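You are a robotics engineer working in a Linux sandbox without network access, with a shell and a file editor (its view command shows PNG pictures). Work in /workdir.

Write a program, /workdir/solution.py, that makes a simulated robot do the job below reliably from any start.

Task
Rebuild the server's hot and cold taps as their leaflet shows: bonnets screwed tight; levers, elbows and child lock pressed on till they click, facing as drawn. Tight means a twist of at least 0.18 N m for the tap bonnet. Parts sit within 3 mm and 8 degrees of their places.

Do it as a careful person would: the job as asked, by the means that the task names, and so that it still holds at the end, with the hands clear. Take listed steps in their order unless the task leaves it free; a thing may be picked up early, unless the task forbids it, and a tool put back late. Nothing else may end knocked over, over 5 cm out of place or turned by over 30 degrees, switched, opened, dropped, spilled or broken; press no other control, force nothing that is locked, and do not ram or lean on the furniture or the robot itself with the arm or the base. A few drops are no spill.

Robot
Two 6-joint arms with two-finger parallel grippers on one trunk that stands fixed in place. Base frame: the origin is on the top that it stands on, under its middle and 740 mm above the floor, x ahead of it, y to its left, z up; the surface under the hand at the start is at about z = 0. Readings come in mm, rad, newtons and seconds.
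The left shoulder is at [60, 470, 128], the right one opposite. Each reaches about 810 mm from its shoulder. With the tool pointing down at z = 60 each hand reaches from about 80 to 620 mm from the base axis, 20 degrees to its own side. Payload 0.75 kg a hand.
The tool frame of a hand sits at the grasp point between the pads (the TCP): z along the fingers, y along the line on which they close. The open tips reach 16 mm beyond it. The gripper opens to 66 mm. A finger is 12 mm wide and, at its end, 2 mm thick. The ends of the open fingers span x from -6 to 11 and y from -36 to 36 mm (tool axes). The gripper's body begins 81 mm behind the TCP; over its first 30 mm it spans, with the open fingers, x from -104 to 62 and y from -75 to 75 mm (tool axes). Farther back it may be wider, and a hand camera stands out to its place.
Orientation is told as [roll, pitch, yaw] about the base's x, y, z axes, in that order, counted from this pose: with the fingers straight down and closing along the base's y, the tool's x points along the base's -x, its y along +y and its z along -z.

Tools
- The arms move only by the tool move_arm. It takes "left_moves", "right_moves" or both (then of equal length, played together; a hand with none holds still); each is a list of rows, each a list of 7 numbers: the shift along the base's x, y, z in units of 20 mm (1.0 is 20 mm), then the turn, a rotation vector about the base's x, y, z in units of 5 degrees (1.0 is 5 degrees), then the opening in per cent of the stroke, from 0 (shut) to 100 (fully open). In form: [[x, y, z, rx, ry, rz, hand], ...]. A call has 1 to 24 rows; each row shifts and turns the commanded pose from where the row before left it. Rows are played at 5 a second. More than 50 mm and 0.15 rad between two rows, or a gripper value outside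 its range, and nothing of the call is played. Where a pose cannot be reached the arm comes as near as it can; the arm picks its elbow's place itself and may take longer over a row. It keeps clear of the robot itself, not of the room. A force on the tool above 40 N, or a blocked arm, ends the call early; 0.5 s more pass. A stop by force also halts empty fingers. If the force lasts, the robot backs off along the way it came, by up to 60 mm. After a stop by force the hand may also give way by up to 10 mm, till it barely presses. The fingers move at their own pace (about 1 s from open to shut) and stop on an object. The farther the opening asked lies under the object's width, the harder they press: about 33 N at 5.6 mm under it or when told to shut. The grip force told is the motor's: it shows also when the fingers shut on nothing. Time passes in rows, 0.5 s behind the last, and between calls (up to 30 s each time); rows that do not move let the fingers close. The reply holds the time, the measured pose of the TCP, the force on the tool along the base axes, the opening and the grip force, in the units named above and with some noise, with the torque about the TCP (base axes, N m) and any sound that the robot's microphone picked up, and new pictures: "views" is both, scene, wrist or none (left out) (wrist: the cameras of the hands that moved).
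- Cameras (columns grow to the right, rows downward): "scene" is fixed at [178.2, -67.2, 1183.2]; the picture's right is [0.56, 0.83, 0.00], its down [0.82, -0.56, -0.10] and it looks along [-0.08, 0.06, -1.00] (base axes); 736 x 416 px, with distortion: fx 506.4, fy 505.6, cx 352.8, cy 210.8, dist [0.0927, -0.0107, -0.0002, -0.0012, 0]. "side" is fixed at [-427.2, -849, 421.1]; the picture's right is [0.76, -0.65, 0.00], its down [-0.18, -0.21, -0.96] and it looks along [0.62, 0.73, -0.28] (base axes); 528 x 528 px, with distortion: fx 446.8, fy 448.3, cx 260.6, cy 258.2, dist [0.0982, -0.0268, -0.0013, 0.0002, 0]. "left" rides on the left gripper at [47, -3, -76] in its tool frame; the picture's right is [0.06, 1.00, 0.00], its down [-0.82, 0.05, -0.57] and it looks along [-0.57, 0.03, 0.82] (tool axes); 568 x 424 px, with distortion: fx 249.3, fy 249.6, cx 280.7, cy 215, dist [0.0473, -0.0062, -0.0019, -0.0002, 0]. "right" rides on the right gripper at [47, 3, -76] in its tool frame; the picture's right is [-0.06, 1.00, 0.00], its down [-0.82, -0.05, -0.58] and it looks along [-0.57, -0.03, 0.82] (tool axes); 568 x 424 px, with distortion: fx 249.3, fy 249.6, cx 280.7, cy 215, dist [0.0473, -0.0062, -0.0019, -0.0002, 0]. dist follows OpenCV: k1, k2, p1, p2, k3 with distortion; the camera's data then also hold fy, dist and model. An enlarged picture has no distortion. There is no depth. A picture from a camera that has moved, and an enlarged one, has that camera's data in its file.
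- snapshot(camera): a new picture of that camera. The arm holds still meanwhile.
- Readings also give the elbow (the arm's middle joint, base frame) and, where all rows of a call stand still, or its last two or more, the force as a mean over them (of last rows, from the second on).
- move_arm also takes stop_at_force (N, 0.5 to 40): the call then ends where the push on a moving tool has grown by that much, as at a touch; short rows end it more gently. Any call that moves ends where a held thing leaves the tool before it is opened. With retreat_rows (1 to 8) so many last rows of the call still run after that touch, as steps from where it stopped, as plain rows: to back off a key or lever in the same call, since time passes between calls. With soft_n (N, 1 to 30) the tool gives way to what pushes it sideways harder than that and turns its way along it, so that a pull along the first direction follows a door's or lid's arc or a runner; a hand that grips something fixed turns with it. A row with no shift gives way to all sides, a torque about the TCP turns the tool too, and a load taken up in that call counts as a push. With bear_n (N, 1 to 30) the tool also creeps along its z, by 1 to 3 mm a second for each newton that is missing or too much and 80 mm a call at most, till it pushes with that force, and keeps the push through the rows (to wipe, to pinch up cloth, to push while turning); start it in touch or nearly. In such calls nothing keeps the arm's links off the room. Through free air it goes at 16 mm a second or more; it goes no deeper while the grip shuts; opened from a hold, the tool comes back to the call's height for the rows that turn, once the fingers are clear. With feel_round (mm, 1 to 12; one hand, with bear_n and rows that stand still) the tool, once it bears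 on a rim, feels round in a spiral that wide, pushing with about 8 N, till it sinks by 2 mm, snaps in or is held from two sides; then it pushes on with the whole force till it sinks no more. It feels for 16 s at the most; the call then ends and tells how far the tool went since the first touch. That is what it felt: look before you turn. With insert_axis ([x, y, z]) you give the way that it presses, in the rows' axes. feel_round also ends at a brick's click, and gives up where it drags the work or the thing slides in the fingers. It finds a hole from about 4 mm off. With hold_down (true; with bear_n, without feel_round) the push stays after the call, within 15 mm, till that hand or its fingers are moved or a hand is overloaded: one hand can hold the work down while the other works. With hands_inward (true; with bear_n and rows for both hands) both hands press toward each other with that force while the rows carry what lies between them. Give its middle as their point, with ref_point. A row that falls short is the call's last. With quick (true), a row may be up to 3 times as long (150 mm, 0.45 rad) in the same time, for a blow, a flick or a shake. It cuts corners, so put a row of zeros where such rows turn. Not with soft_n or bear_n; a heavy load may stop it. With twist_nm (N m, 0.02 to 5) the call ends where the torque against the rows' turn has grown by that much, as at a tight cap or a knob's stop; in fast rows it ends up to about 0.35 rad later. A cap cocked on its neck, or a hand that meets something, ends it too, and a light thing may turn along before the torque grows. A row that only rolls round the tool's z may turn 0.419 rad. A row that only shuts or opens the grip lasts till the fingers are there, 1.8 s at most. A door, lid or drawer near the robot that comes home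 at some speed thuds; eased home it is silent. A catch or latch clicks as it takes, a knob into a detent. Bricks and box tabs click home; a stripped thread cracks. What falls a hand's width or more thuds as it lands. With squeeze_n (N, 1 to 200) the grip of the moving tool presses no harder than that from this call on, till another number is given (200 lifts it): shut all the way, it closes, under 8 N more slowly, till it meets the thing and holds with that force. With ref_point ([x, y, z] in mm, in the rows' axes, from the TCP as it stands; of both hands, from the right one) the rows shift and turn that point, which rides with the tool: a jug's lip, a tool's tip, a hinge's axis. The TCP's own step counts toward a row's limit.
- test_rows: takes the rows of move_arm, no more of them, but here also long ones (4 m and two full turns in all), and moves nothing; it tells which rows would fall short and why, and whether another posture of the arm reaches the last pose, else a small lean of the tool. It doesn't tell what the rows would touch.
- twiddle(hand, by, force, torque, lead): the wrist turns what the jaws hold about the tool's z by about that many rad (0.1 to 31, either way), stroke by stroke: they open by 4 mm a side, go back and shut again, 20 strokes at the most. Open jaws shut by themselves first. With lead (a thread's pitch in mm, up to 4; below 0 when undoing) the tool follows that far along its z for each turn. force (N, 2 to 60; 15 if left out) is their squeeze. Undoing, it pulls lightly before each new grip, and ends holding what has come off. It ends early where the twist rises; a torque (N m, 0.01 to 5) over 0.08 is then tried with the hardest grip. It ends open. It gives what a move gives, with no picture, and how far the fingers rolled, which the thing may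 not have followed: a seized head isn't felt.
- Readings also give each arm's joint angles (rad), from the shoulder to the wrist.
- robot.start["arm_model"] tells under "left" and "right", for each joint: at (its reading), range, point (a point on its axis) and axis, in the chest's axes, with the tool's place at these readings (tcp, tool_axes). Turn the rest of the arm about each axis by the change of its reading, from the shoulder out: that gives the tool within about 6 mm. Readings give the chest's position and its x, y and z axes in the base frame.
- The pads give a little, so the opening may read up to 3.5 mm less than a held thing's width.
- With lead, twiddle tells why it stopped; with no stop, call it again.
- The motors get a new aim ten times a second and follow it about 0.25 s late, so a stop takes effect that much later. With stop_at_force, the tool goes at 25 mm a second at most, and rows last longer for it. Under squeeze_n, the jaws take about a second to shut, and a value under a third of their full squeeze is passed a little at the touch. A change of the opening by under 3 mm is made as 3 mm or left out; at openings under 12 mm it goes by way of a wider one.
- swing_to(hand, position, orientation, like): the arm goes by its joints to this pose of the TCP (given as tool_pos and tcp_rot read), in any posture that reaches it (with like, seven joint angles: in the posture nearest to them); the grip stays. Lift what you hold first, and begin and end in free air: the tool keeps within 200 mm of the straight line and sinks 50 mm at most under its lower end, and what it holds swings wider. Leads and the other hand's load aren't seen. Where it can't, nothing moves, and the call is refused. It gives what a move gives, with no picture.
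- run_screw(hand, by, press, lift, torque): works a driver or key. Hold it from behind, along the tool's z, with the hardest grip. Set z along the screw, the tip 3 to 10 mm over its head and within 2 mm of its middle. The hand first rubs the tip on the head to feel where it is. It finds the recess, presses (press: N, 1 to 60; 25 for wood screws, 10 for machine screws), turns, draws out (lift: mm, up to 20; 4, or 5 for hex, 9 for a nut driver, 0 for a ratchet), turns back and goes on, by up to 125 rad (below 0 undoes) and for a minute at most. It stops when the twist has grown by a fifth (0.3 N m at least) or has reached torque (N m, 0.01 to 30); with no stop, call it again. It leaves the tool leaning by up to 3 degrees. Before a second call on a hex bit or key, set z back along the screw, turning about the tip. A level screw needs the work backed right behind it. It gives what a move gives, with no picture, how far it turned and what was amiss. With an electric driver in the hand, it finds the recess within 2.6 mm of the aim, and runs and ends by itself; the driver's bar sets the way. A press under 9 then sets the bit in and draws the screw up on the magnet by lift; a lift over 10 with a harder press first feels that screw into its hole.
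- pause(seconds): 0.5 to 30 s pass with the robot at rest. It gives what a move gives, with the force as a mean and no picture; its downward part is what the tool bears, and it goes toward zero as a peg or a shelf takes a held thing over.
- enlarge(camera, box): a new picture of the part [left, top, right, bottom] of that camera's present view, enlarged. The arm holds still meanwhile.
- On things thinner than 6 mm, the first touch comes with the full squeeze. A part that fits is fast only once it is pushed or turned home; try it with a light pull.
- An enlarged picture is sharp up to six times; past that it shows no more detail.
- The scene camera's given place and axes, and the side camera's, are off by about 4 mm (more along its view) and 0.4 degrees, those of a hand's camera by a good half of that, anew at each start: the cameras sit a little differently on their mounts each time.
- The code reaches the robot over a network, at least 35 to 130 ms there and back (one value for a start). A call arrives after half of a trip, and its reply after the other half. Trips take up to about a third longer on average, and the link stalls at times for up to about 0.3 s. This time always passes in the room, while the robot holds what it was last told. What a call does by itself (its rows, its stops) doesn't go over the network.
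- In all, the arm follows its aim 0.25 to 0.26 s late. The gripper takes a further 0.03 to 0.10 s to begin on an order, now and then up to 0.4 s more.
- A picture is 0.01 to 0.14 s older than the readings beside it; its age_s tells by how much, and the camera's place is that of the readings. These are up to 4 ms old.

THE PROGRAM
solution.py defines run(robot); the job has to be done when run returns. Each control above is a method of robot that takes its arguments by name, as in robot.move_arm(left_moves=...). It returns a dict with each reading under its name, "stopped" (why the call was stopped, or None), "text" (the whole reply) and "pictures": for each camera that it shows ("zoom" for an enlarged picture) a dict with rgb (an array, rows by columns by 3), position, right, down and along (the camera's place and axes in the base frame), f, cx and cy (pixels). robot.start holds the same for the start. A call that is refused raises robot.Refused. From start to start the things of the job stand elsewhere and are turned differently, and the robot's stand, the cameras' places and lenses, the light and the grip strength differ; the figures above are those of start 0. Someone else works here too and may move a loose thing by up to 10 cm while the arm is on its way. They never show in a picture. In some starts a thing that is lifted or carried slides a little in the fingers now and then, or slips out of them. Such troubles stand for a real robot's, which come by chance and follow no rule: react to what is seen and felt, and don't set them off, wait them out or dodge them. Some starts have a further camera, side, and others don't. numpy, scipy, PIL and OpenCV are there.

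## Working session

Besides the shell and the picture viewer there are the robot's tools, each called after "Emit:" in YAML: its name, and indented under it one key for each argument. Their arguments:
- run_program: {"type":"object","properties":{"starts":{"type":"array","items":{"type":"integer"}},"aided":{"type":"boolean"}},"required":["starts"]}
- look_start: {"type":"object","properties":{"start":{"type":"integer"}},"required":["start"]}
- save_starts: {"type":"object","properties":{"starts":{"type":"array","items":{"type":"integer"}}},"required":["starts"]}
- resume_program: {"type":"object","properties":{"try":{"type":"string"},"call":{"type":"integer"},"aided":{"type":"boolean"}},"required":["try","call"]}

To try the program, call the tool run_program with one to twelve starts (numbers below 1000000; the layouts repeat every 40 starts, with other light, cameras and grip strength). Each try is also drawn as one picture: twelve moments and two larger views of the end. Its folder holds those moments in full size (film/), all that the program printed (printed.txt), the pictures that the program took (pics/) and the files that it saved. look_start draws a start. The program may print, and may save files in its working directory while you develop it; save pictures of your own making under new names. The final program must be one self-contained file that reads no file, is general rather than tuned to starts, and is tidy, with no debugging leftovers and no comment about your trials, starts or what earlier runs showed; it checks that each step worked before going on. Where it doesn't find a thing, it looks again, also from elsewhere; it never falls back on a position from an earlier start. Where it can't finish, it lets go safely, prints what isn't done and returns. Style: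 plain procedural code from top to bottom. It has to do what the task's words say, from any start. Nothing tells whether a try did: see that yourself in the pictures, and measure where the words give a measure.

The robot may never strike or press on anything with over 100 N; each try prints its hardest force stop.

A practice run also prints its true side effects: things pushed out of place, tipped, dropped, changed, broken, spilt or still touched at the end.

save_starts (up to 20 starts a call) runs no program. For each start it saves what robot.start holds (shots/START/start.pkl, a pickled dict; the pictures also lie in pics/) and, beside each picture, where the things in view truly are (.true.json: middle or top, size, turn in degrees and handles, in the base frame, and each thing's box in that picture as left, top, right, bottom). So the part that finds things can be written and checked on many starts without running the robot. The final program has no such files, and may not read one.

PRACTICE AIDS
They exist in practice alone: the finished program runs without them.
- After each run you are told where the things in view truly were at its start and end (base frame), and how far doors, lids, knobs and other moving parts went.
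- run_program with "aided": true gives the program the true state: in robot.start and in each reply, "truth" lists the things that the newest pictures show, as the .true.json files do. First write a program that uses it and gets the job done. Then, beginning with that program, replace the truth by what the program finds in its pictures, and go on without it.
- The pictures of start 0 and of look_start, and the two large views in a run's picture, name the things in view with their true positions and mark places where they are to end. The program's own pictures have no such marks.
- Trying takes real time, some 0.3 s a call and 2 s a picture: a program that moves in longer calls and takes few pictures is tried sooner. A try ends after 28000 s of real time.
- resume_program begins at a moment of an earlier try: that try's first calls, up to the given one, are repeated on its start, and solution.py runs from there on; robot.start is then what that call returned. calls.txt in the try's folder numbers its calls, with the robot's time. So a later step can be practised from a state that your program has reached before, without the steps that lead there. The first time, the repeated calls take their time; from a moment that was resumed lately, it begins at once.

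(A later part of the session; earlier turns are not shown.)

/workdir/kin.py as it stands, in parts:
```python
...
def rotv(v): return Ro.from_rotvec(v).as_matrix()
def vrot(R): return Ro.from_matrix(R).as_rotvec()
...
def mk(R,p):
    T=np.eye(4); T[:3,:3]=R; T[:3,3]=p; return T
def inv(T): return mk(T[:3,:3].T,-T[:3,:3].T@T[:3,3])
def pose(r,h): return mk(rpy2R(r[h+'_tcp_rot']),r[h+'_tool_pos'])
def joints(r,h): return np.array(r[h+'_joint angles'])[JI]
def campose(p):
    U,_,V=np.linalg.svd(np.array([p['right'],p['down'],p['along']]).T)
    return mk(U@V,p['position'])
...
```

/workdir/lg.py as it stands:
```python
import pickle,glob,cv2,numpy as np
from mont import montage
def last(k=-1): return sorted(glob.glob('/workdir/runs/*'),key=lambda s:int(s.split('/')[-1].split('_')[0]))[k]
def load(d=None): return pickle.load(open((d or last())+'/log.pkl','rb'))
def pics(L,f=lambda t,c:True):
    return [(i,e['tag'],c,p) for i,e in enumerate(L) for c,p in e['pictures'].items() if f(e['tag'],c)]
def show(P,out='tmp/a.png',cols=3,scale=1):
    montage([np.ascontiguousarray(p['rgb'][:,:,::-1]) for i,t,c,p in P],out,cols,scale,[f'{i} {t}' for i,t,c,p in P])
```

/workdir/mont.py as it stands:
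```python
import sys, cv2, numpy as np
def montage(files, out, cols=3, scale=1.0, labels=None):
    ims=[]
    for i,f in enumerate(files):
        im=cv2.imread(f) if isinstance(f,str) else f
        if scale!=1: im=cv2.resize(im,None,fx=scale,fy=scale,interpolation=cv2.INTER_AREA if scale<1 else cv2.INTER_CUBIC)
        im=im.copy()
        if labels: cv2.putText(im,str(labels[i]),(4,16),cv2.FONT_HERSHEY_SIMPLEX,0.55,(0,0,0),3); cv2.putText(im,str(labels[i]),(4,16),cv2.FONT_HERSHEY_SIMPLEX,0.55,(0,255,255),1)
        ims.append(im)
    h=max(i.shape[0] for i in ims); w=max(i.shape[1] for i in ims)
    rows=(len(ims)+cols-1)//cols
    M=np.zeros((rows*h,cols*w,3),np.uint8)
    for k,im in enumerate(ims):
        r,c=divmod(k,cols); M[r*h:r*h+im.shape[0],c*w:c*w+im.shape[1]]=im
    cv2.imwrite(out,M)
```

View /workdir/tmp/a.png

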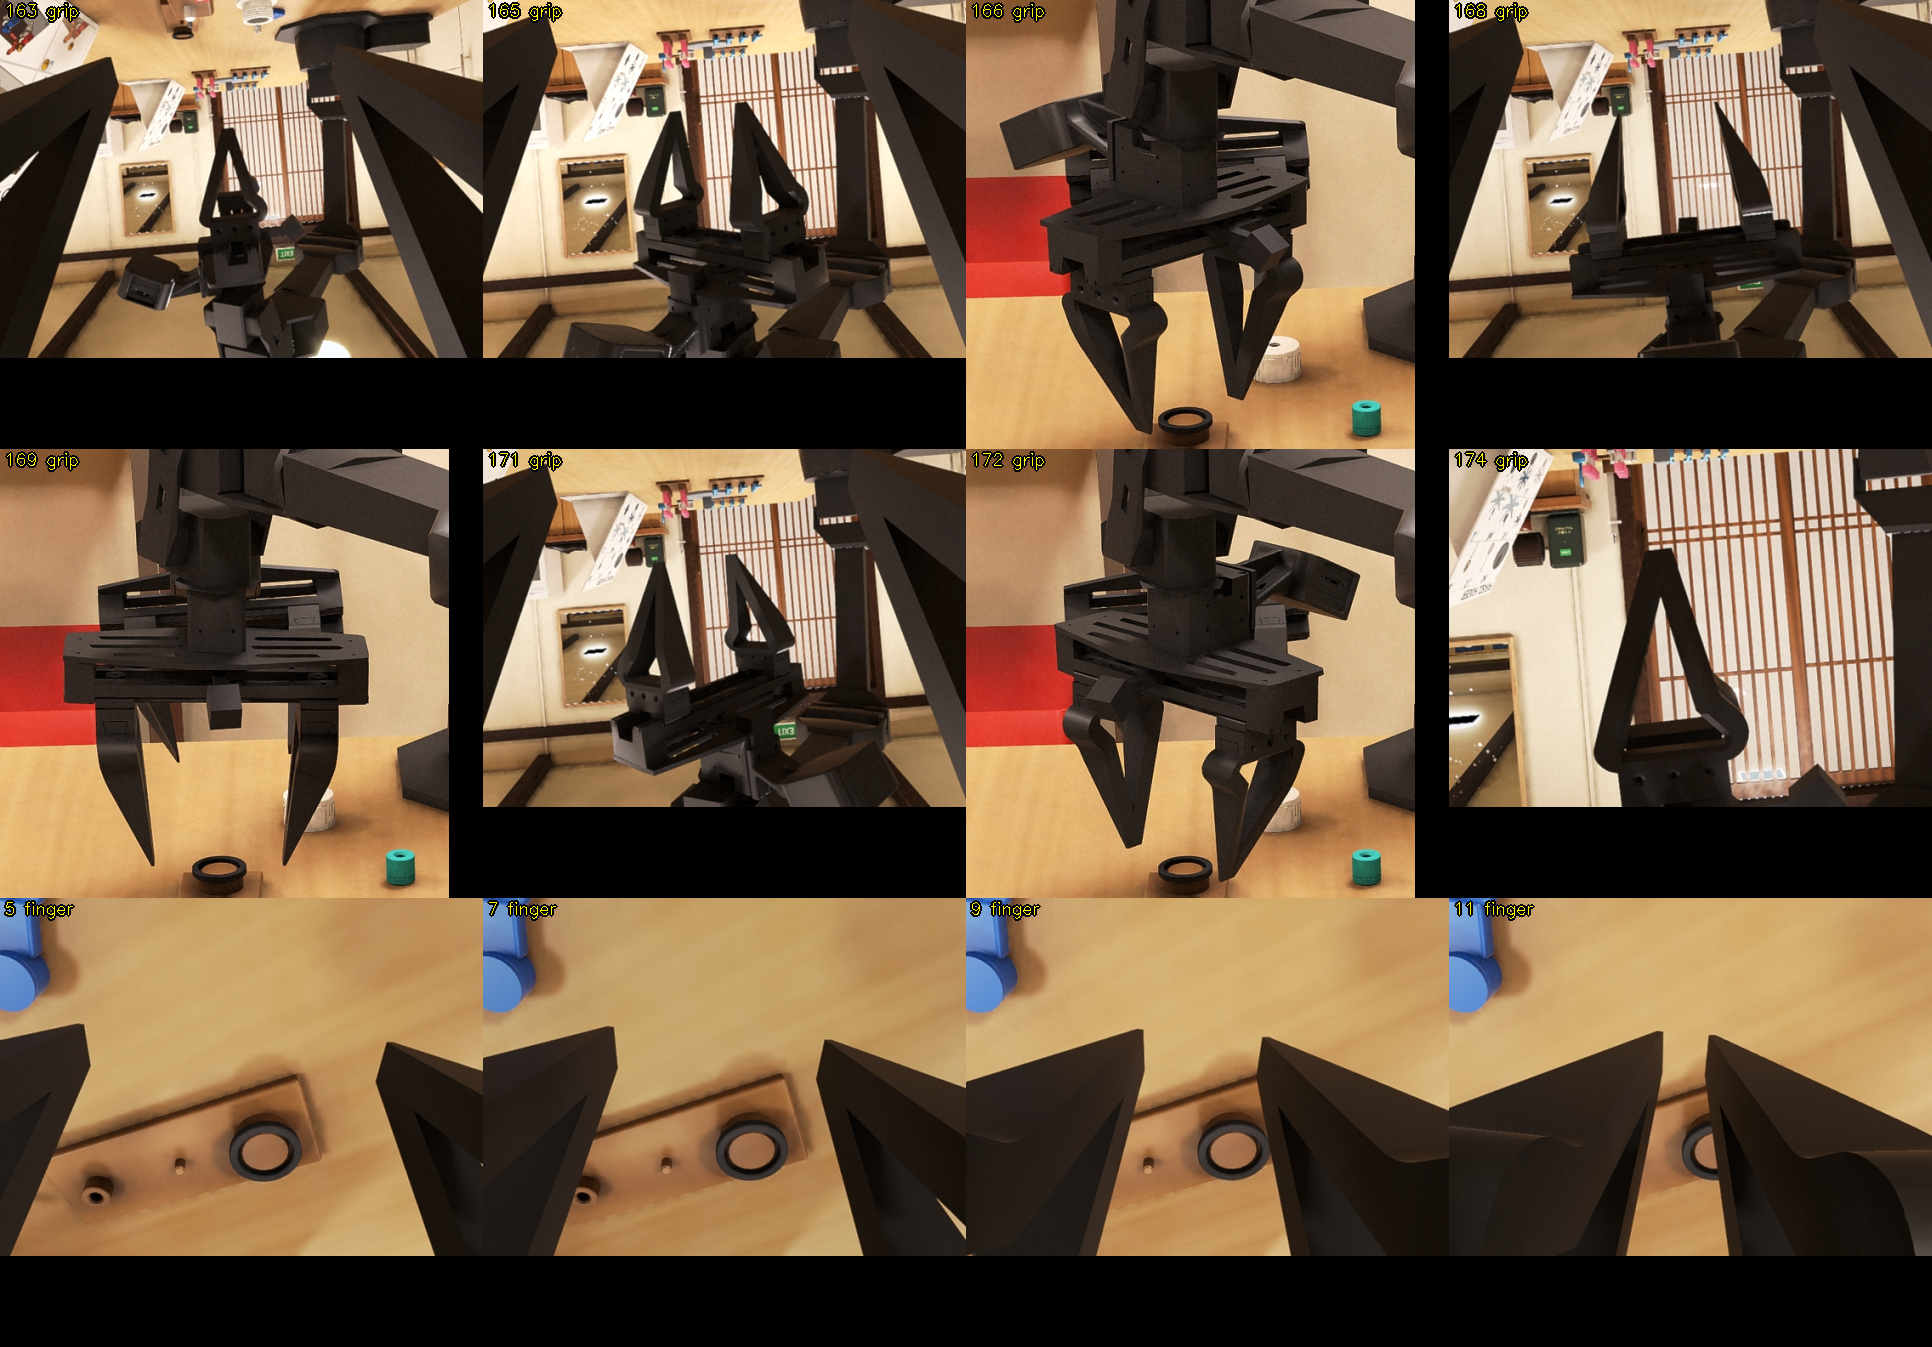

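```bash
cd /workdir
cat > vis.py <<'E'
import numpy as np, cv2
from kin import *
def unit(v):
    v=np.asarray(v,float); return v/np.maximum(np.linalg.norm(v,axis=-1,keepdims=True),1e-12)
def app(T,P): return P@T[:3,:3].T+T[:3,3]
def frame(p=(0,0,0),r=(0,0,0)): return mk(rotv(np.radians(r)),p)
def lathe(outer,inner=(),rings=(),at=None,sides=True):
    return dict(kind='lathe',outer=np.array(outer,float),inner=np.array(inner,float),rings=rings,at=np.eye(4) if at is None else at,sides=sides)
def box(half,at,r=0.):
    return dict(kind='box',half=np.array(half,float),at=at,r=r)
def lines(pts,at=None):
    return dict(kind='lines',pts=np.array(pts,float),at=np.eye(4) if at is None else at)
def inside(s,P,m=0.15):
    Q=app(inv(s['at']),P)
    if s['kind']=='box':
        d=np.abs(Q)-(s['half']-s['r'])
        return np.linalg.norm(np.maximum(d,0),axis=-1)+np.minimum(d.max(-1),0)<s['r']-m
    if s['kind']=='lathe':
        z=Q[...,2]; r=np.hypot(Q[...,0],Q[...,1]); o=s['outer']
        ok=(z>o[0,0]+m)&(z<o[-1,0]-m)&(r<np.minimum(np.interp(z-m,*o.T),np.interp(z+m,*o.T))-m)
        if len(s['inner']): ok&=r>np.interp(z,*s['inner'].T)+m
        return ok
    return np.zeros(P.shape[:-1],bool)
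def seg(a,b,step):
    n=max(1,int(np.linalg.norm(b-a)/step)); t=(np.arange(n)+.5)[:,None]/n
    return a+(b-a)*t,np.tile(unit(b-a),(n,1))
def curves(s,eye,step):
    e=app(inv(s['at']),eye); out=[]
    if s['kind']=='lathe':
        for z,r in s['rings']:
            a=np.linspace(0,2*np.pi,max(10,int(2*np.pi*r/step)),endpoint=False); c,n=np.cos(a),np.sin(a)
            out.append((np.c_[r*c,r*n,z+0*a],np.c_[-n,c,0*a]))
        o=s['outer']
        for (z0,r0),(z1,r1) in zip(o,o[1:]):
            if z1-z0<1.2 or not s['sides']: continue
            k=(r0+(r1-r0)*(e[2]-z0)/(z1-z0))/max(np.hypot(e[0],e[1]),1e-6)
            if abs(k)<1:
                for a in np.arctan2(e[1],e[0])+np.arccos(k)*np.array([1,-1]):
                    d=np.array([np.cos(a),np.sin(a),0]); out.append(seg(d*r0+[0,0,z0],d*r1+[0,0,z1],step))
    elif s['kind']=='box':
        h=s['half']-s['r']; I=np.eye(3)
        for i in range(3):
            j,k=(i+1)%3,(i+2)%3
            for a in (1,-1):
                for b in (1,-1):
                    c=a*h[j]*I[j]+b*h[k]*I[k]
                    if s['r']>0:
                        n=unit(np.cross(I[i],c-e)); n*=np.sign(n@(a*I[j]+b*I[k]))
                        if n[j]*a<0 or n[k]*b<0: continue
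                        c=c+s['r']*n
                    out.append(seg(c-h[i]*I[i],c+h[i]*I[i],step))
    else:
        out=[seg(a,b,step) for a,b in zip(s['pts'],s['pts'][1:])]
    if not out: return np.zeros((0,3)),np.zeros((0,3))
    P,T=(np.vstack(x) for x in zip(*out))
    return app(s['at'],P),T@s['at'][:3,:3].T
MARCH=np.cumsum(0.4*1.07**np.arange(48))
def hidden(shape,P,eye):
    Q=P[:,None]+unit(eye-P)[:,None]*MARCH[:,None]
    hid=np.zeros(len(P),bool)
    for s in shape:
        if s['kind']!='lines': hid[~hid]=inside(s,Q[~hid]).any(1)
    return hid
def project(v,P): return P[...,:2]/np.maximum(P[...,2:],1e-3)*v['f']+v['c']
def contour(v,shape,T,step,ids=False):
    eye=inv(T)[:3,3]; cs=[curves(s,eye,step) for s in shape]
    P,D=(np.vstack(x) for x in zip(*cs)); I=np.concatenate([np.full(len(c[0]),i) for i,c in enumerate(cs)])
    Q=app(T,P); u=project(v,Q); h,w=v['img'].shape[:2]
    ok=(Q[:,2]>20)&(u>4).all(1)&(u<[w-5,h-5]).all(1)
    if v.get('mask') is not None: ok[ok]=v['mask'][u[ok,1].astype(int),u[ok,0].astype(int)]==0
    ok[ok]=~hidden(shape,P[ok],eye)
    return (P[ok],D[ok],I[ok]) if ids else (P[ok],D[ok])
def normals(v,T,P,D):
    Q=app(T,P); u=project(v,Q); t=unit(project(v,Q+0.05*D@T[:3,:3].T)-u)
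    return Q,u,np.c_[-t[:,1],t[:,0]]
def view(p):
    rgb=p['rgb']; f=p['f']
    if 'dist' in p:
        K=np.array([[f,0,p['cx']],[0,p['fy'],p['cy']],[0,0,1]]); K2=K.copy(); K2[1,1]=f
        rgb=cv2.undistort(rgb,K,np.array(p['dist']),None,K2)
    lab=cv2.cvtColor(cv2.GaussianBlur(rgb.astype(np.float32)/255,(0,0),0.8),cv2.COLOR_RGB2Lab)
    return dict(rgb=rgb,img=lab,f=f,c=np.array([p['cx'],p['cy']]),cam=campose(p),mask=None)
def edges(v,u,n,sig):
    st=max(0.5,sig/5); s=np.arange(-16,17)*st; t=np.c_[n[:,1],-n[:,0]]
    img=v['img'] if st<1.3 else cv2.GaussianBlur(v['img'],(0,0),0.6*st)
    prof=0
    for k in (-1.5,0,1.5):
        m=((u+k*t)[:,None]+s[:,None]*n[:,None]).astype(np.float32)
        prof=prof+cv2.remap(img,m[...,0],m[...,1],cv2.INTER_LINEAR,borderMode=cv2.BORDER_REPLICATE)/3
    g=np.linalg.norm(prof[:,2:]-prof[:,:-2],axis=2)/(2*min(st,1.3)); s=s[1:-1]
    peak=(g[:,1:-1]>=g[:,2:])&(g[:,1:-1]>=g[:,:-2])
    sc=peak*np.minimum(g[:,1:-1],12)*np.exp(-0.5*(s[1:-1]/(1.5*sig))**2)
    k=sc.argmax(1)+1; i=np.arange(len(u)); a,b,c=g[i,k-1],g[i,k],g[i,k+1]
    d=s[k]+st*np.clip(0.5*(a-c)/np.minimum(a-2*b+c,-1e-6),-.5,.5)
    return d,(sc.max(1)>0)*b**2/(b**2+1.5**2)
def jac(v,T,P,Q,n,pivot):
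    g=np.c_[n,-(n*Q[:,:2]).sum(1)/Q[:,2]]*(v['f']/Q[:,2:])@T[:3,:3]
    return np.c_[g,np.cross(P-pivot,g)]
def twist(x,pivot):
    R=rotv(x[3:]); return mk(R,x[:3]+pivot-R@pivot)
def fit(v,shape,T0,sd,pivot,sigs=(6,4,2.5,1.5,1,1),step=1.5,start=None):
    """sd: prior (mm x3, deg x3) in the shape's frame about pivot"""
    pivot=np.array(pivot,float); W=np.diag(1/np.r_[sd[:3],np.radians(sd[3:])]**2); T=T0 if start is None else start
    for i,sig in enumerate(sigs):
        if i%2==0 or i==len(sigs)-1: P,D=contour(v,shape,T,step)
        if len(P)<8: return T,0,np.eye(6)*1e3
        Q,u,n=normals(v,T,P,D); d,w=edges(v,u,n,sig); J=jac(v,T,P,Q,n,pivot)
        E=inv(T0)@T; x0=np.r_[app(E,pivot)-pivot,vrot(E[:3,:3])]; x=np.zeros(6)
        for k in range(6):
            r=d-J@x; ww=w/(1+(r/(sig*(1 if k<2 else 0.5)))**2)**2/(0.25*sig**2*8)
            H=J.T@(J*ww[:,None])+W; x=np.linalg.solve(H,J.T@(ww*d)-W@x0)
        T=T@twist(x,pivot)
    r=d-J@x
    return T,float(np.mean(w*np.exp(-0.5*(r/1.0)**2))),np.linalg.inv(H)
def response(v,k):
    key=('resp',k)
    if key not in v:
        im=cv2.resize(v['img'],None,fx=1/k,fy=1/k,interpolation=cv2.INTER_AREA) if k>1 else v['img']
        gx,gy=cv2.Sobel(im,-1,1,0)/8,cv2.Sobel(im,-1,0,1)/8
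        xx,xy,yy=(gx*gx).sum(2),(gx*gy).sum(2),(gy*gy).sum(2); m=xx+yy+1e-6; out=[]
        for a in np.arange(8)*np.pi/8:
            c,s=np.cos(a),np.sin(a); e=np.maximum(c*c*xx+2*c*s*xy+s*s*yy,0)
            r=(e/m)**4*e/(e+3.0**2)
            out.append(cv2.GaussianBlur(r,(0,0),0.9)-0.7*cv2.GaussianBlur(r,(0,0),5))
        v[key]=np.array(out)
    return v[key]
def search(v,shape,T,pivot,reach,k=2,step=3):
    """best shift of the outline within reach px; returns turned pose and score"""
    P,D=contour(v,shape,T,step)
    if len(P)<8: return T,0
    Q,u,n=normals(v,T,P,D); W=int(reach/k)+1
    R=np.pad(response(v,k),((0,0),(W,W),(W,W)))
    b=np.round(np.arctan2(n[:,1],n[:,0])/np.pi*8).astype(int)%8; p=np.round((u+.5)/k-.5).astype(int)
    S=sum(R[bi,y:y+2*W+1,x:x+2*W+1] for bi,(x,y) in zip(b,p))/len(P)
    y,x=np.unravel_index(S.argmax(),S.shape)
    c=app(T,np.array(pivot,float)); c2=np.r_[(project(v,c)+k*np.array([x-W,y-W])-v['c'])/v['f'],1]
    return mk(rotv(np.cross(unit(c),unit(c2))),[0,0,0])@T,float(S.max())
def overlay(v,shape,T,step=1.5,im=None,col=(0,255,0),z=1):
    if im is None: im=cv2.resize(np.ascontiguousarray(v['rgb'][:,:,::-1]),None,fx=z,fy=z,interpolation=cv2.INTER_CUBIC)
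    P,D=contour(v,shape,T,step)
    for x,y in (project(v,app(T,P))+.5)*z-.5: cv2.circle(im,(int(x*8),int(y*8)),6,col,-1,cv2.LINE_AA,3)
    return im
def dark_mask(v):
    L=v['img']; m=((L[...,0]<24)&(np.hypot(L[...,1],L[...,2])<11)).astype(np.uint8)
    m=cv2.morphologyEx(m,cv2.MORPH_OPEN,np.ones((5,5),np.uint8)); n,l=cv2.connectedComponents(m)
    keep=set(l[-2])|set(l[:,1])|set(l[:,-2]); keep.discard(0)
    v['mask']=cv2.dilate(np.isin(l,list(keep)).astype(np.uint8),np.ones((11,11),np.uint8))
E
cat > fixm.py <<'E'
from vis import *
PAR=dict(ty=48,rim=82,rb=10.5,rt=13.3,fl=65,rf=19,ft=3,rbody=15,px=62,pz=75,pr=5,mz=63,mx0=42,mx1=82,my=84,mr=3,plx0=-35,plx1=93,ply=115,plz=4,lx0=46.5,lx1=58.5,ly0=3.5,ly1=34.5,sx0=-25,sx1=83,sy=105,sr=5,sz=5,pipez=52,piper=7.5,c0=44,c1=34.5,c2=22.5,rs1=6.7,rs2=6.1,pc=2,prt=3.2)
def fixture(p=PAR):
    g=type('o',(),p); S=[]
    for s in (1,-1):
        S.append(lathe([(g.c2,g.rs2),(g.c1,g.rs1),(g.c0,g.rbody),(g.fl-g.ft-.01,g.rbody),(g.fl-g.ft,g.rf),(g.fl,g.rf),(g.fl+.01,g.rt),(g.rim,g.rt)],[(49.9,-1),(50,g.rb)],[(g.rim,g.rb),(g.fl,g.rf),(g.fl-g.ft,g.rf),(g.c2,g.rs2),(g.c0,g.rbody)],frame([0,s*g.ty,0])))
        S.append(lathe([(g.mz,g.pr),(g.pz-g.pc,g.pr),(g.pz,g.prt)],(),[(g.mz+.01,g.pr),(g.pz-g.pc,g.pr),(g.pz,g.prt)],frame([g.px,s*g.ty,0])))
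        S.append(lathe([(13,g.piper),(g.mx0,g.piper)],(),[(g.mx0-.01,g.piper)],frame([0,s*g.ty,g.pipez],[0,90,0])))
        S.append(lines([(g.lx0,s*g.ly0,g.mz),(g.lx1,s*g.ly0,g.mz),(g.lx1,s*g.ly1,g.mz),(g.lx0,s*g.ly1,g.mz),(g.lx0,s*g.ly0,g.mz)]))
        for x in (g.sx0,g.sx1): S.append(lathe([(g.plz,g.sr),(g.sz,g.sr)],(),[(g.sz,g.sr)],frame([x,s*g.sy,0])))
    S.append(box([(g.mx1-g.mx0)/2,g.my,(g.mz-g.plz)/2],frame([(g.mx1+g.mx0)/2,0,(g.mz+g.plz)/2]),g.mr))
    S.append(box([(g.plx1-g.plx0)/2,g.ply,g.plz/2],frame([(g.plx1+g.plx0)/2,0,g.plz/2]),0.5))
    return S
E
cat > t1.py <<'E'
from fixm import *
from lg import *
import time
S=fixture(); L=load('runs/006_start0'); F=frame([191.5,39,0],[0,0,-0.4]); ims=[];lab=[]
for i,t,c,p in pics(L,lambda t,c:t=='fix' and c=='zoom')[::2]:
    t0=time.time(); v=view(p); dark_mask(v); T0=inv(v['cam'])@F
    T1,s=search(v,S,T0,[20,0,60],60,k=3)
    T,q,C=fit(v,S,T0,[20,20,20,5,5,5],[20,0,60],(10,8,6,4,2.5,1.5,1,1),start=T1)
    E=F@inv(T)@inv(v['cam'])
    print(i,round(s,2),round(q,2),np.degrees(vrot(E[:3,:3])),app(E,pose(L[i],'left' if i<80 else 'right')[:3,3])-pose(L[i],'left' if i<80 else 'right')[:3,3],round(time.time()-t0,2))
    ims.append(overlay(v,S,T)); lab.append(i)
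montage(ims,'tmp/a.png',4,0.85,lab)
E
python3 t1.py
```

```text
18 0.36 0.65 [ 0.25 -2.66 -1.08] [-1.33 -2.72 -0.53] 0.51
24 0.29 0.58 [ 0.65 -2.68 -1.07] [-1.21 -0.71 -1.13] 0.41
30 0.33 0.6 [ 0.45 -2.53 -0.34] [-2.21 -2.09 -0.76] 0.33
36 0.27 0.51 [ 0.85 -2.45 -1.39] [-4.82 -0.57 -2.11] 0.45
42 0.33 0.64 [ 0.77 -2.55 -0.92] [0.21 1.96 1.7 ] 0.26
48 0.33 0.67 [-0.19 -2.25 -0.81] [-0.25 -0.06  0.71] 0.48
97 0.24 0.61 [ 2.96 -2.2  -2.87] [-6.97  8.89  2.25] 0.33
103 0.21 0.61 [ 2.44 -2.44 -2.84] [-8.54 10.2   1.67] 0.39
109 0.21 0.56 [ 2.52 -2.35 -3.19] [-7.83 10.89  2.99] 0.39
115 0.19 0.51 [ 2.38 -1.24 -3.09] [-5.2   3.13  7.55] 0.45
121 0.34 0.62 [ 1.61 -3.   -2.36] [-8.08 10.1   2.64] 0.24
127 0.27 0.61 [ 3.62  0.15 -2.51] [-10.61  12.09   2.64] 0.42
```

View /workdir/tmp/a.png

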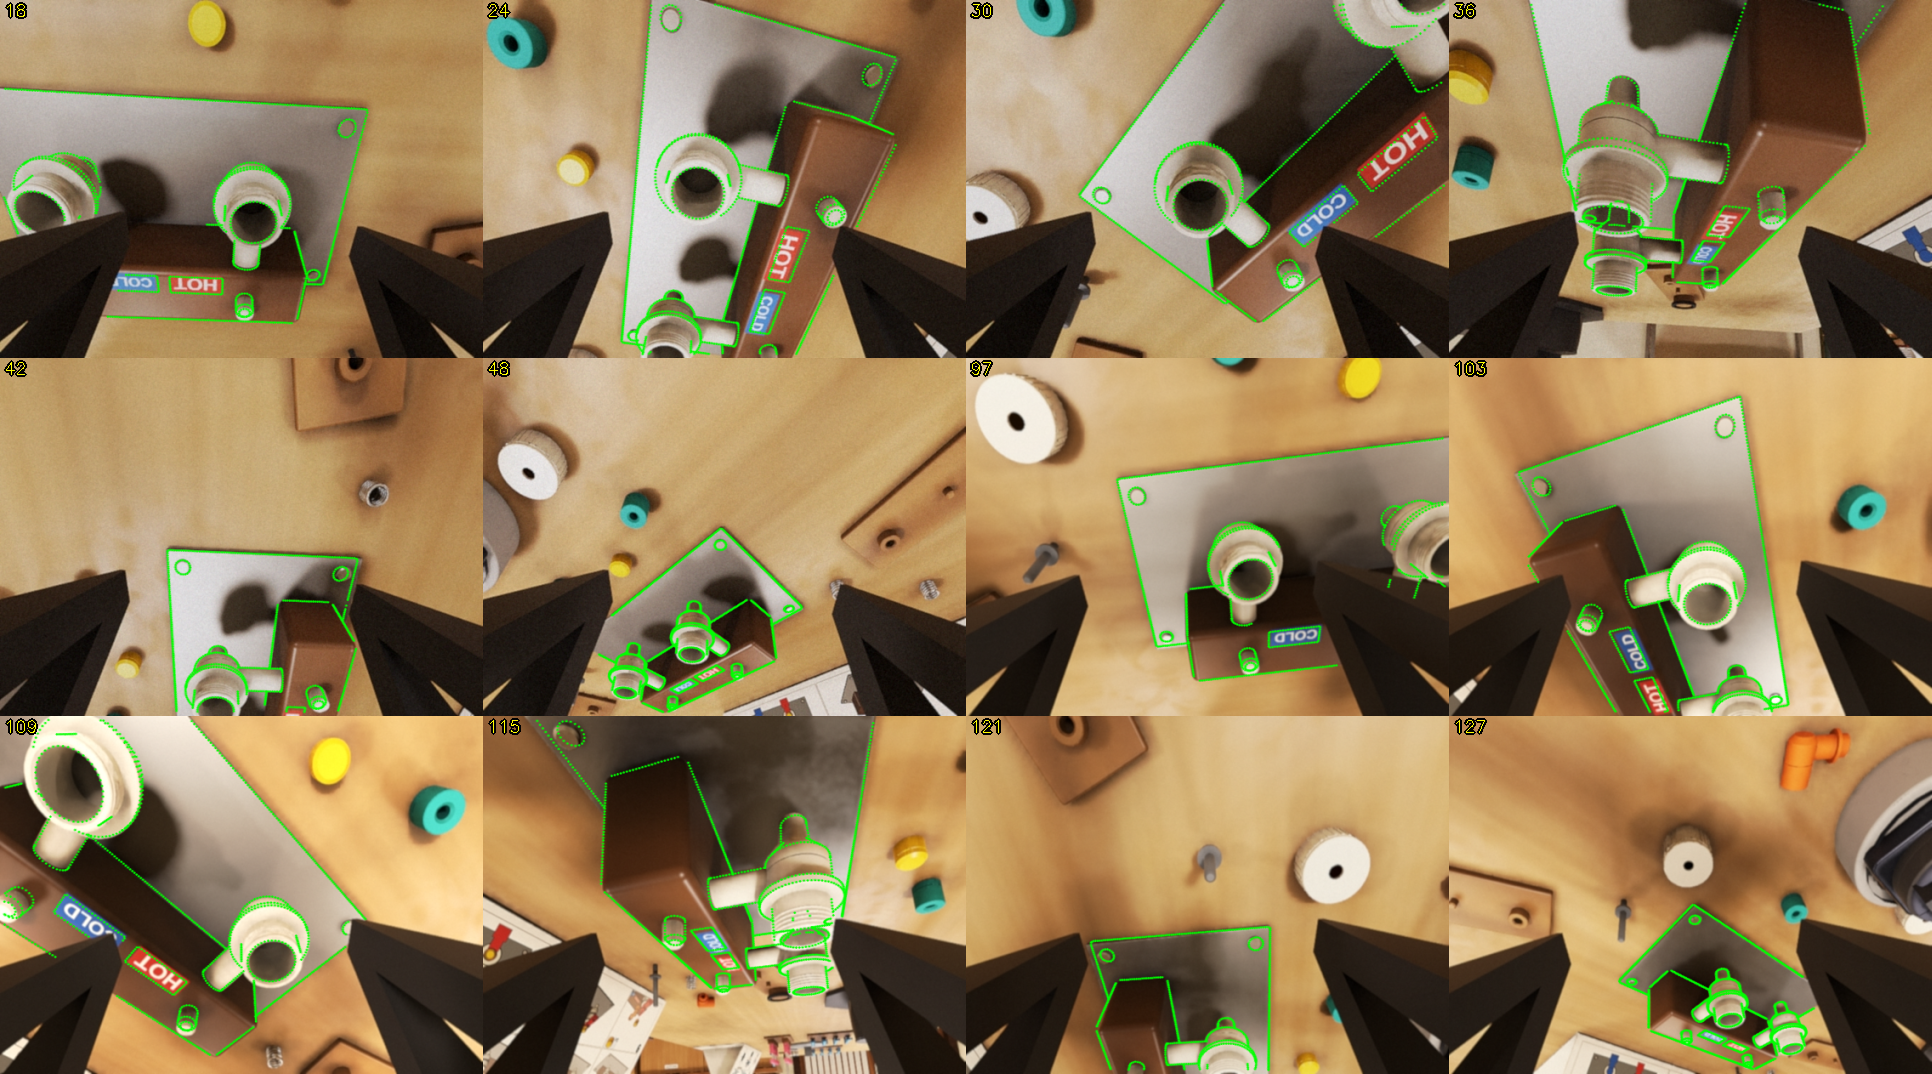

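```bash
cd /workdir; cat > shapefit.py <<'E'
from vis import *
def allcurves(shape,eye,step):
    cs=[curves(s,eye,step) for s in shape]
    return [np.vstack(x) for x in zip(*cs)]
def shapefit(build,par,free,views,Ts,pivot,iters=4,step=1.0,sig=1.0,sd=(20,20,20,5,5,5),psd=1.5):
    par=dict(par); p0=dict(par); pivot=np.array(pivot,float); Ts=list(Ts)
    for it in range(iters):
        S=build(par); SP=[build({**par,k:par[k]+1e-4}) for k in free]
        H=np.eye(len(free))/psd**2; b=np.array([p0[k]-par[k] for k in free])/psd**2; qs=[]
        for i,v in enumerate(views):
            T,q,_=fit(v,S,Ts[i],sd,pivot,(2.5*sig,1.5*sig,sig,sig),step); Ts[i]=T; qs.append(q)
            eye=inv(T)[:3,3]; st=step*1.00137; P,D=allcurves(S,eye,st)
            u=project(v,app(T,P)); h,w=v['img'].shape[:2]; ok=(u>4).all(1)&(u<[w-5,h-5]).all(1)&(app(T,P)[:,2]>20)
            if v.get('mask') is not None: ok[ok]=v['mask'][u[ok,1].astype(int),u[ok,0].astype(int)]==0
            ok[ok]=~hidden(S,P[ok],eye)
            if ok.sum()<10: continue
            Q,u,n=normals(v,T,P[ok],D[ok]); sg=sig*(2 if it<iters/2 else 1.2); d,wt=edges(v,u,n,sg); J=jac(v,T,P[ok],Q,n,pivot)
            cols=[]
            for S2 in SP:
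                P2,_=allcurves(S2,eye,st)
                cols.append(((P2[ok]-P[ok])/1e-4*J[:,:3]).sum(1) if len(P2)==len(P) else np.zeros(ok.sum()))
            B=np.array(cols).T; B[np.abs(B)>100]=0; ww=wt/(1+(d/sg)**2)**2/2
            A=J.T@(J*ww[:,None])+np.diag(1/np.r_[sd[:3],np.radians(sd[3:])]**2); C=B.T@(J*ww[:,None])
            H+=B.T@(B*ww[:,None])-C@np.linalg.solve(A,C.T); b+=B.T@(ww*d)-C@np.linalg.solve(A,J.T@(ww*d))
        x=np.linalg.solve(H,b)
        for k,dx in zip(free,x): par[k]+=1.3*dx
        print(it,'q',round(np.mean(qs),3),round(np.min(qs),3),flush=True)
    e=np.sqrt(np.diag(np.linalg.inv(H)))
    print(', '.join(f'{k}={par[k]:.2f}' +(f'(+-{s:.2f})' if s>0.1 else '') for k,s in zip(free,e)))
    return par,Ts
E
cat > t2.py <<'E'
from fixm import *
from lg import *
from shapefit import *
S=fixture(); V=[];Ts=[];meta=[]
for run in ['006_start0','006_start4','006_start7']:
    L=load('runs/'+run)
    v=view(L[2]['pictures']['zoom']); best=[]
    for yaw in range(-15,16,3):
        T0=inv(v['cam'])@frame([220,30,0],[0,0,yaw]); T1,s=search(v,S,T0,[20,0,60],160,k=2); best.append((s,yaw,T1))
    s,yaw,T1=max(best,key=lambda x:x[0]); T,q,C=fit(v,S,T1,[20,20,8,1,1,5],[20,0,60]); F=v['cam']@T
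    print(run,s,q,F[:3,3],np.degrees(vrot(F[:3,:3])))
    F=frame(F[:3,3]*[1,1,0],[0,0,np.degrees(vrot(F[:3,:3]))[2]])
    for i,t,c,p in pics(L,lambda t,c:t=='fix' and c=='zoom'):
        v=view(p); dark_mask(v); T0=inv(v['cam'])@F
        T1,s=search(v,S,T0,[20,0,60],70,k=3)
        T,q,C=fit(v,S,T0,[20,20,20,5,5,5],[20,0,60],(10,8,6,4,2.5,1.5,1,1),start=T1)
        print(round(q,2),end=' ')
        del v[('resp',3)]
        if q>0.4: V.append(v);Ts.append(T);meta.append((run,i,F))
    print()
free=[k for k in PAR if k not in ('ty','plz','c1','c0','pc','sz')]
par,Ts=shapefit(fixture,PAR,free,V,Ts,[20,0,60],8,1.5)
pickle.dump((par,Ts,meta),open('tmp/fix.pkl','wb'))
E
time python3 t2.py
```

```text
006_start0 0.36936901239937975 0.6834923499536596 [189.41  38.61   1.8 ] [ 0.09  1.28 -0.19]
0.65 0.59 0.58 0.66 0.6 0.51 0.51 0.57 0.64 0.64 0.67 0.86 0.62 0.58 0.61 0.65 0.56 0.51 0.51 0.56 0.61 0.65 0.61 0.74 
006_start4 0.3833796515487002 0.6703606151494694 [240.26  88.74  -1.44] [0.21 0.73 0.07]
0.68 0.68 0.64 0.71 0.65 0.7 0.59 0.73 0.73 0.76 0.75 0.61 0.89 0.74 0.79 0.69 0.73 0.64 0.62 0.67 0.93 0.7 0.8 0.84 
006_start7 0.41297994880075556 0.7508664365885742 [248.83  37.66  -3.29] [ 0.12  0.53 -0.29]
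0.69 0.66 0.66 0.71 0.68 0.66 0.59 0.67 0.68 0.7 0.71 0.66 0.69 0.67 0.74 0.68 0.7 0.64 0.57 0.68 0.85 0.68 0.77 0.78 
0 q 0.674 0.508
1 q 0.78 0.65
2 q 0.811 0.677
3 q 0.816 0.669
4 q 0.818 0.67
5 q 0.82 0.674
6 q 0.82 0.678
7 q 0.82 0.679
rim=80.60, rb=10.27, rt=13.82, fl=65.05, rf=19.12, ft=2.89, rbody=15.17, px=61.94, pz=74.26, pr=5.08, mz=63.87, mx0=40.04, mx1=79.80, my=84.84, mr=5.47, plx0=-36.00, plx1=92.63, ply=114.33, lx0=45.68, lx1=55.43, ly0=3.83, ly1=34.20, sx0=-26.34, sx1=82.67, sy=104.25, sr=4.44, pipez=50.75, piper=7.59, c2=21.52(+-0.11), rs1=7.60, rs2=5.84, prt=5.13
real	3m24.200s
user	3m46.473s
sys	0m0.503s
```

```bash
cd /workdir; cat > t3.py <<'E'
from fixm import *
from lg import *
from scipy.optimize import least_squares
par,Ts,meta=pickle.load(open('tmp/fix.pkl','rb'))
Ls={r:load('runs/'+r) for r in set(m[0] for m in meta)}
S=fixture(par); ims=[]
for k in (6,7,29):
    run,i,F=meta[k]; v=view(Ls[run][i]['pictures']['zoom']); im=overlay(v,S,Ts[k],2,z=2); u=project(v,app(Ts[k],np.array([25,48,60.])))*2
    x=int(np.clip(u[0]-320,0,im.shape[1]-640)); y=int(np.clip(u[1]-260,0,im.shape[0]-520)); ims.append(im[y:y+520,x:x+640])
montage(ims,'tmp/a.png',3)
for run in sorted(Ls):
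    L=Ls[run]; st=pickle.load(open('shots/%s/start.pkl'%run.split('start')[1],'rb'))
    for h in ('left','right'):
        ob=[(L[i],T,F) for (r,i,F),T in zip(meta,Ts) if r==run and (i<80)==(h=='left')]
        arm=Arm(st,h); F=ob[0][2]
        def res(x,mode):
            out=[]
            for e,T,_ in ob:
                q=joints(e,h); P=pose(e,h); C=campose(e['pictures']['zoom']); X=inv(P)@C
                P0,J,A,Pt=arm.fk(q,True)
                dq=x[:6].copy()
                if mode>=1:
                    w=Pt[4]; 
                    tau=np.array([np.cross(m*(c-Pt[j]),[0,0,-1])@A[j] for j in range(6) for m,c in [(1,(w+P0[:3,3])/2)]])/300
                    dq+=tau*x[12:18]
                D=arm.fk(q+np.radians(dq))@inv(P0)
                Ct=D@P@frame(x[6:9],x[9:12])@X
                E=Ct@T@inv(F@frame([x[18],x[19],0],[0,0,x[20]]))
                out.append(np.r_[app(E,P[:3,3])-P[:3,3],np.degrees(vrot(E[:3,:3]))*3])
            return np.array(out)
        for mode in (0,1):
            sd=np.r_[[3]*6,[3]*3,[.3]*3,[1]*6,4,4,.3]
            s=least_squares(lambda x:np.r_[res(x,mode).ravel()/.7,x/sd],np.zeros(21))
            r=res(s.x,mode); print(run,h,mode,'rms',np.sqrt((r**2).mean(0))/[1,1,1,3,3,3],'dq',s.x[:6],'X',s.x[6:12],'c',s.x[12:18]*mode,s.x[18:])
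E
time python3 t3.py
```

```text
006_start0 left 0 rms [0.6  0.69 1.31 0.27 0.14 0.06] dq [ 0.75  0.31 -0.25 -1.93 -0.02  0.29] X [ 1.62 -0.89  0.69  0.08 -0.08 -0.01] c [-0. -0. -0. -0. -0. -0.] [ 2.5   1.48 -0.07]
006_start0 left 1 rms [0.5  0.56 1.2  0.29 0.12 0.07] dq [ 0.75 -0.27 -1.5  -1.95 -0.    0.29] X [ 1.83 -0.92  1.03  0.11 -0.06 -0.01] c [ 0.    0.33  1.36  0.09 -0.03 -0.  ] [ 2.3   2.2  -0.08]
006_start0 right 0 rms [0.4  0.9  0.98 0.51 0.15 0.11] dq [ 0.78 -0.78  0.72 -0.81 -2.77  3.34] X [-1.76  0.48  2.   -0.25 -0.17  0.03] c [-0. -0.  0.  0.  0.  0.] [ 7.12 -0.89  0.33]
006_start0 right 1 rms [0.38 0.93 0.92 0.5  0.15 0.11] dq [ 0.8  -1.2   0.96 -0.83 -2.8   3.37] X [-1.6   0.45  1.79 -0.26 -0.18  0.03] c [ 0.    0.2  -0.02  0.02 -1.1   0.  ] [ 6.74 -1.74  0.32]
006_start4 left 0 rms [0.33 0.3  0.92 0.08 0.21 0.09] dq [ 1.31  0.18  0.06 -4.02 -0.7   3.83] X [-2.11 -0.07 -0.31 -0.29 -0.06 -0.04] c [ 0.  0.  0. -0. -0. -0.] [ 3.1   3.52 -0.2 ]
006_start4 left 1 rms [0.3  0.34 0.9  0.07 0.21 0.08] dq [ 1.3   0.32 -0.02 -4.01 -0.69  3.81] X [-2.16 -0.08 -0.2  -0.29 -0.06 -0.04] c [ 0.   -0.08  0.    0.04  0.48 -0.  ] [ 3.28  3.24 -0.2 ]
006_start4 right 0 rms [0.79 2.47 2.8  0.71 0.37 0.23] dq [-0.73 -0.7   0.82  1.31  1.07  0.95] X [ 2.69 -2.11  0.5  -0.05  0.18  0.  ] c [ 0. -0.  0. -0.  0. -0.] [ 0.31  0.32 -0.26]
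006_start4 right 1 rms [0.92 2.49 2.66 0.68 0.38 0.24] dq [-0.72 -1.71  0.28  1.28  1.03  0.96] X [ 3.17 -2.17  0.87 -0.09  0.21  0.  ] c [-0.    0.51  0.87 -0.59 -0.25  0.  ] [-0.33 -1.25 -0.25]
006_start7 left 0 rms [0.44 0.93 0.98 0.26 0.1  0.08] dq [ 0.63  0.19  0.13 -2.69 -1.    1.96] X [-1.72  0.31  5.04 -0.02  0.07 -0.03] c [ 0. -0. -0.  0. -0. -0.] [-3.94  3.72  0.12]
006_start7 left 1 rms [0.41 0.86 0.99 0.27 0.08 0.07] dq [ 0.62  0.04 -0.26 -2.69 -0.98  1.95] X [-1.68  0.3   5.27 -0.01  0.07 -0.02] c [ 0.    0.08  0.39  0.55  0.47 -0.  ] [-3.93  3.9   0.12]
006_start7 right 0 rms [0.92 2.03 2.64 1.07 0.16 0.21] dq [-0.84 -0.8   0.95  0.    2.14  0.03] X [ 3.85  2.87  1.04  0.09 -0.17  0.  ] c [-0.  0.  0. -0.  0.  0.] [-10.05  -2.92  -0.69]
006_start7 right 1 rms [0.86 1.88 2.44 1.07 0.15 0.2 ] dq [-0.87 -1.58  4.46  0.03  2.02 -0.02] X [ 4.36  2.66  1.    0.09 -0.21  0.  ] c [-0.    0.34 -3.1   0.5   1.93  0.  ] [-10.59  -4.81  -0.68]
real	0m14.820s
user	0m14.688s
sys	0m0.216s
```

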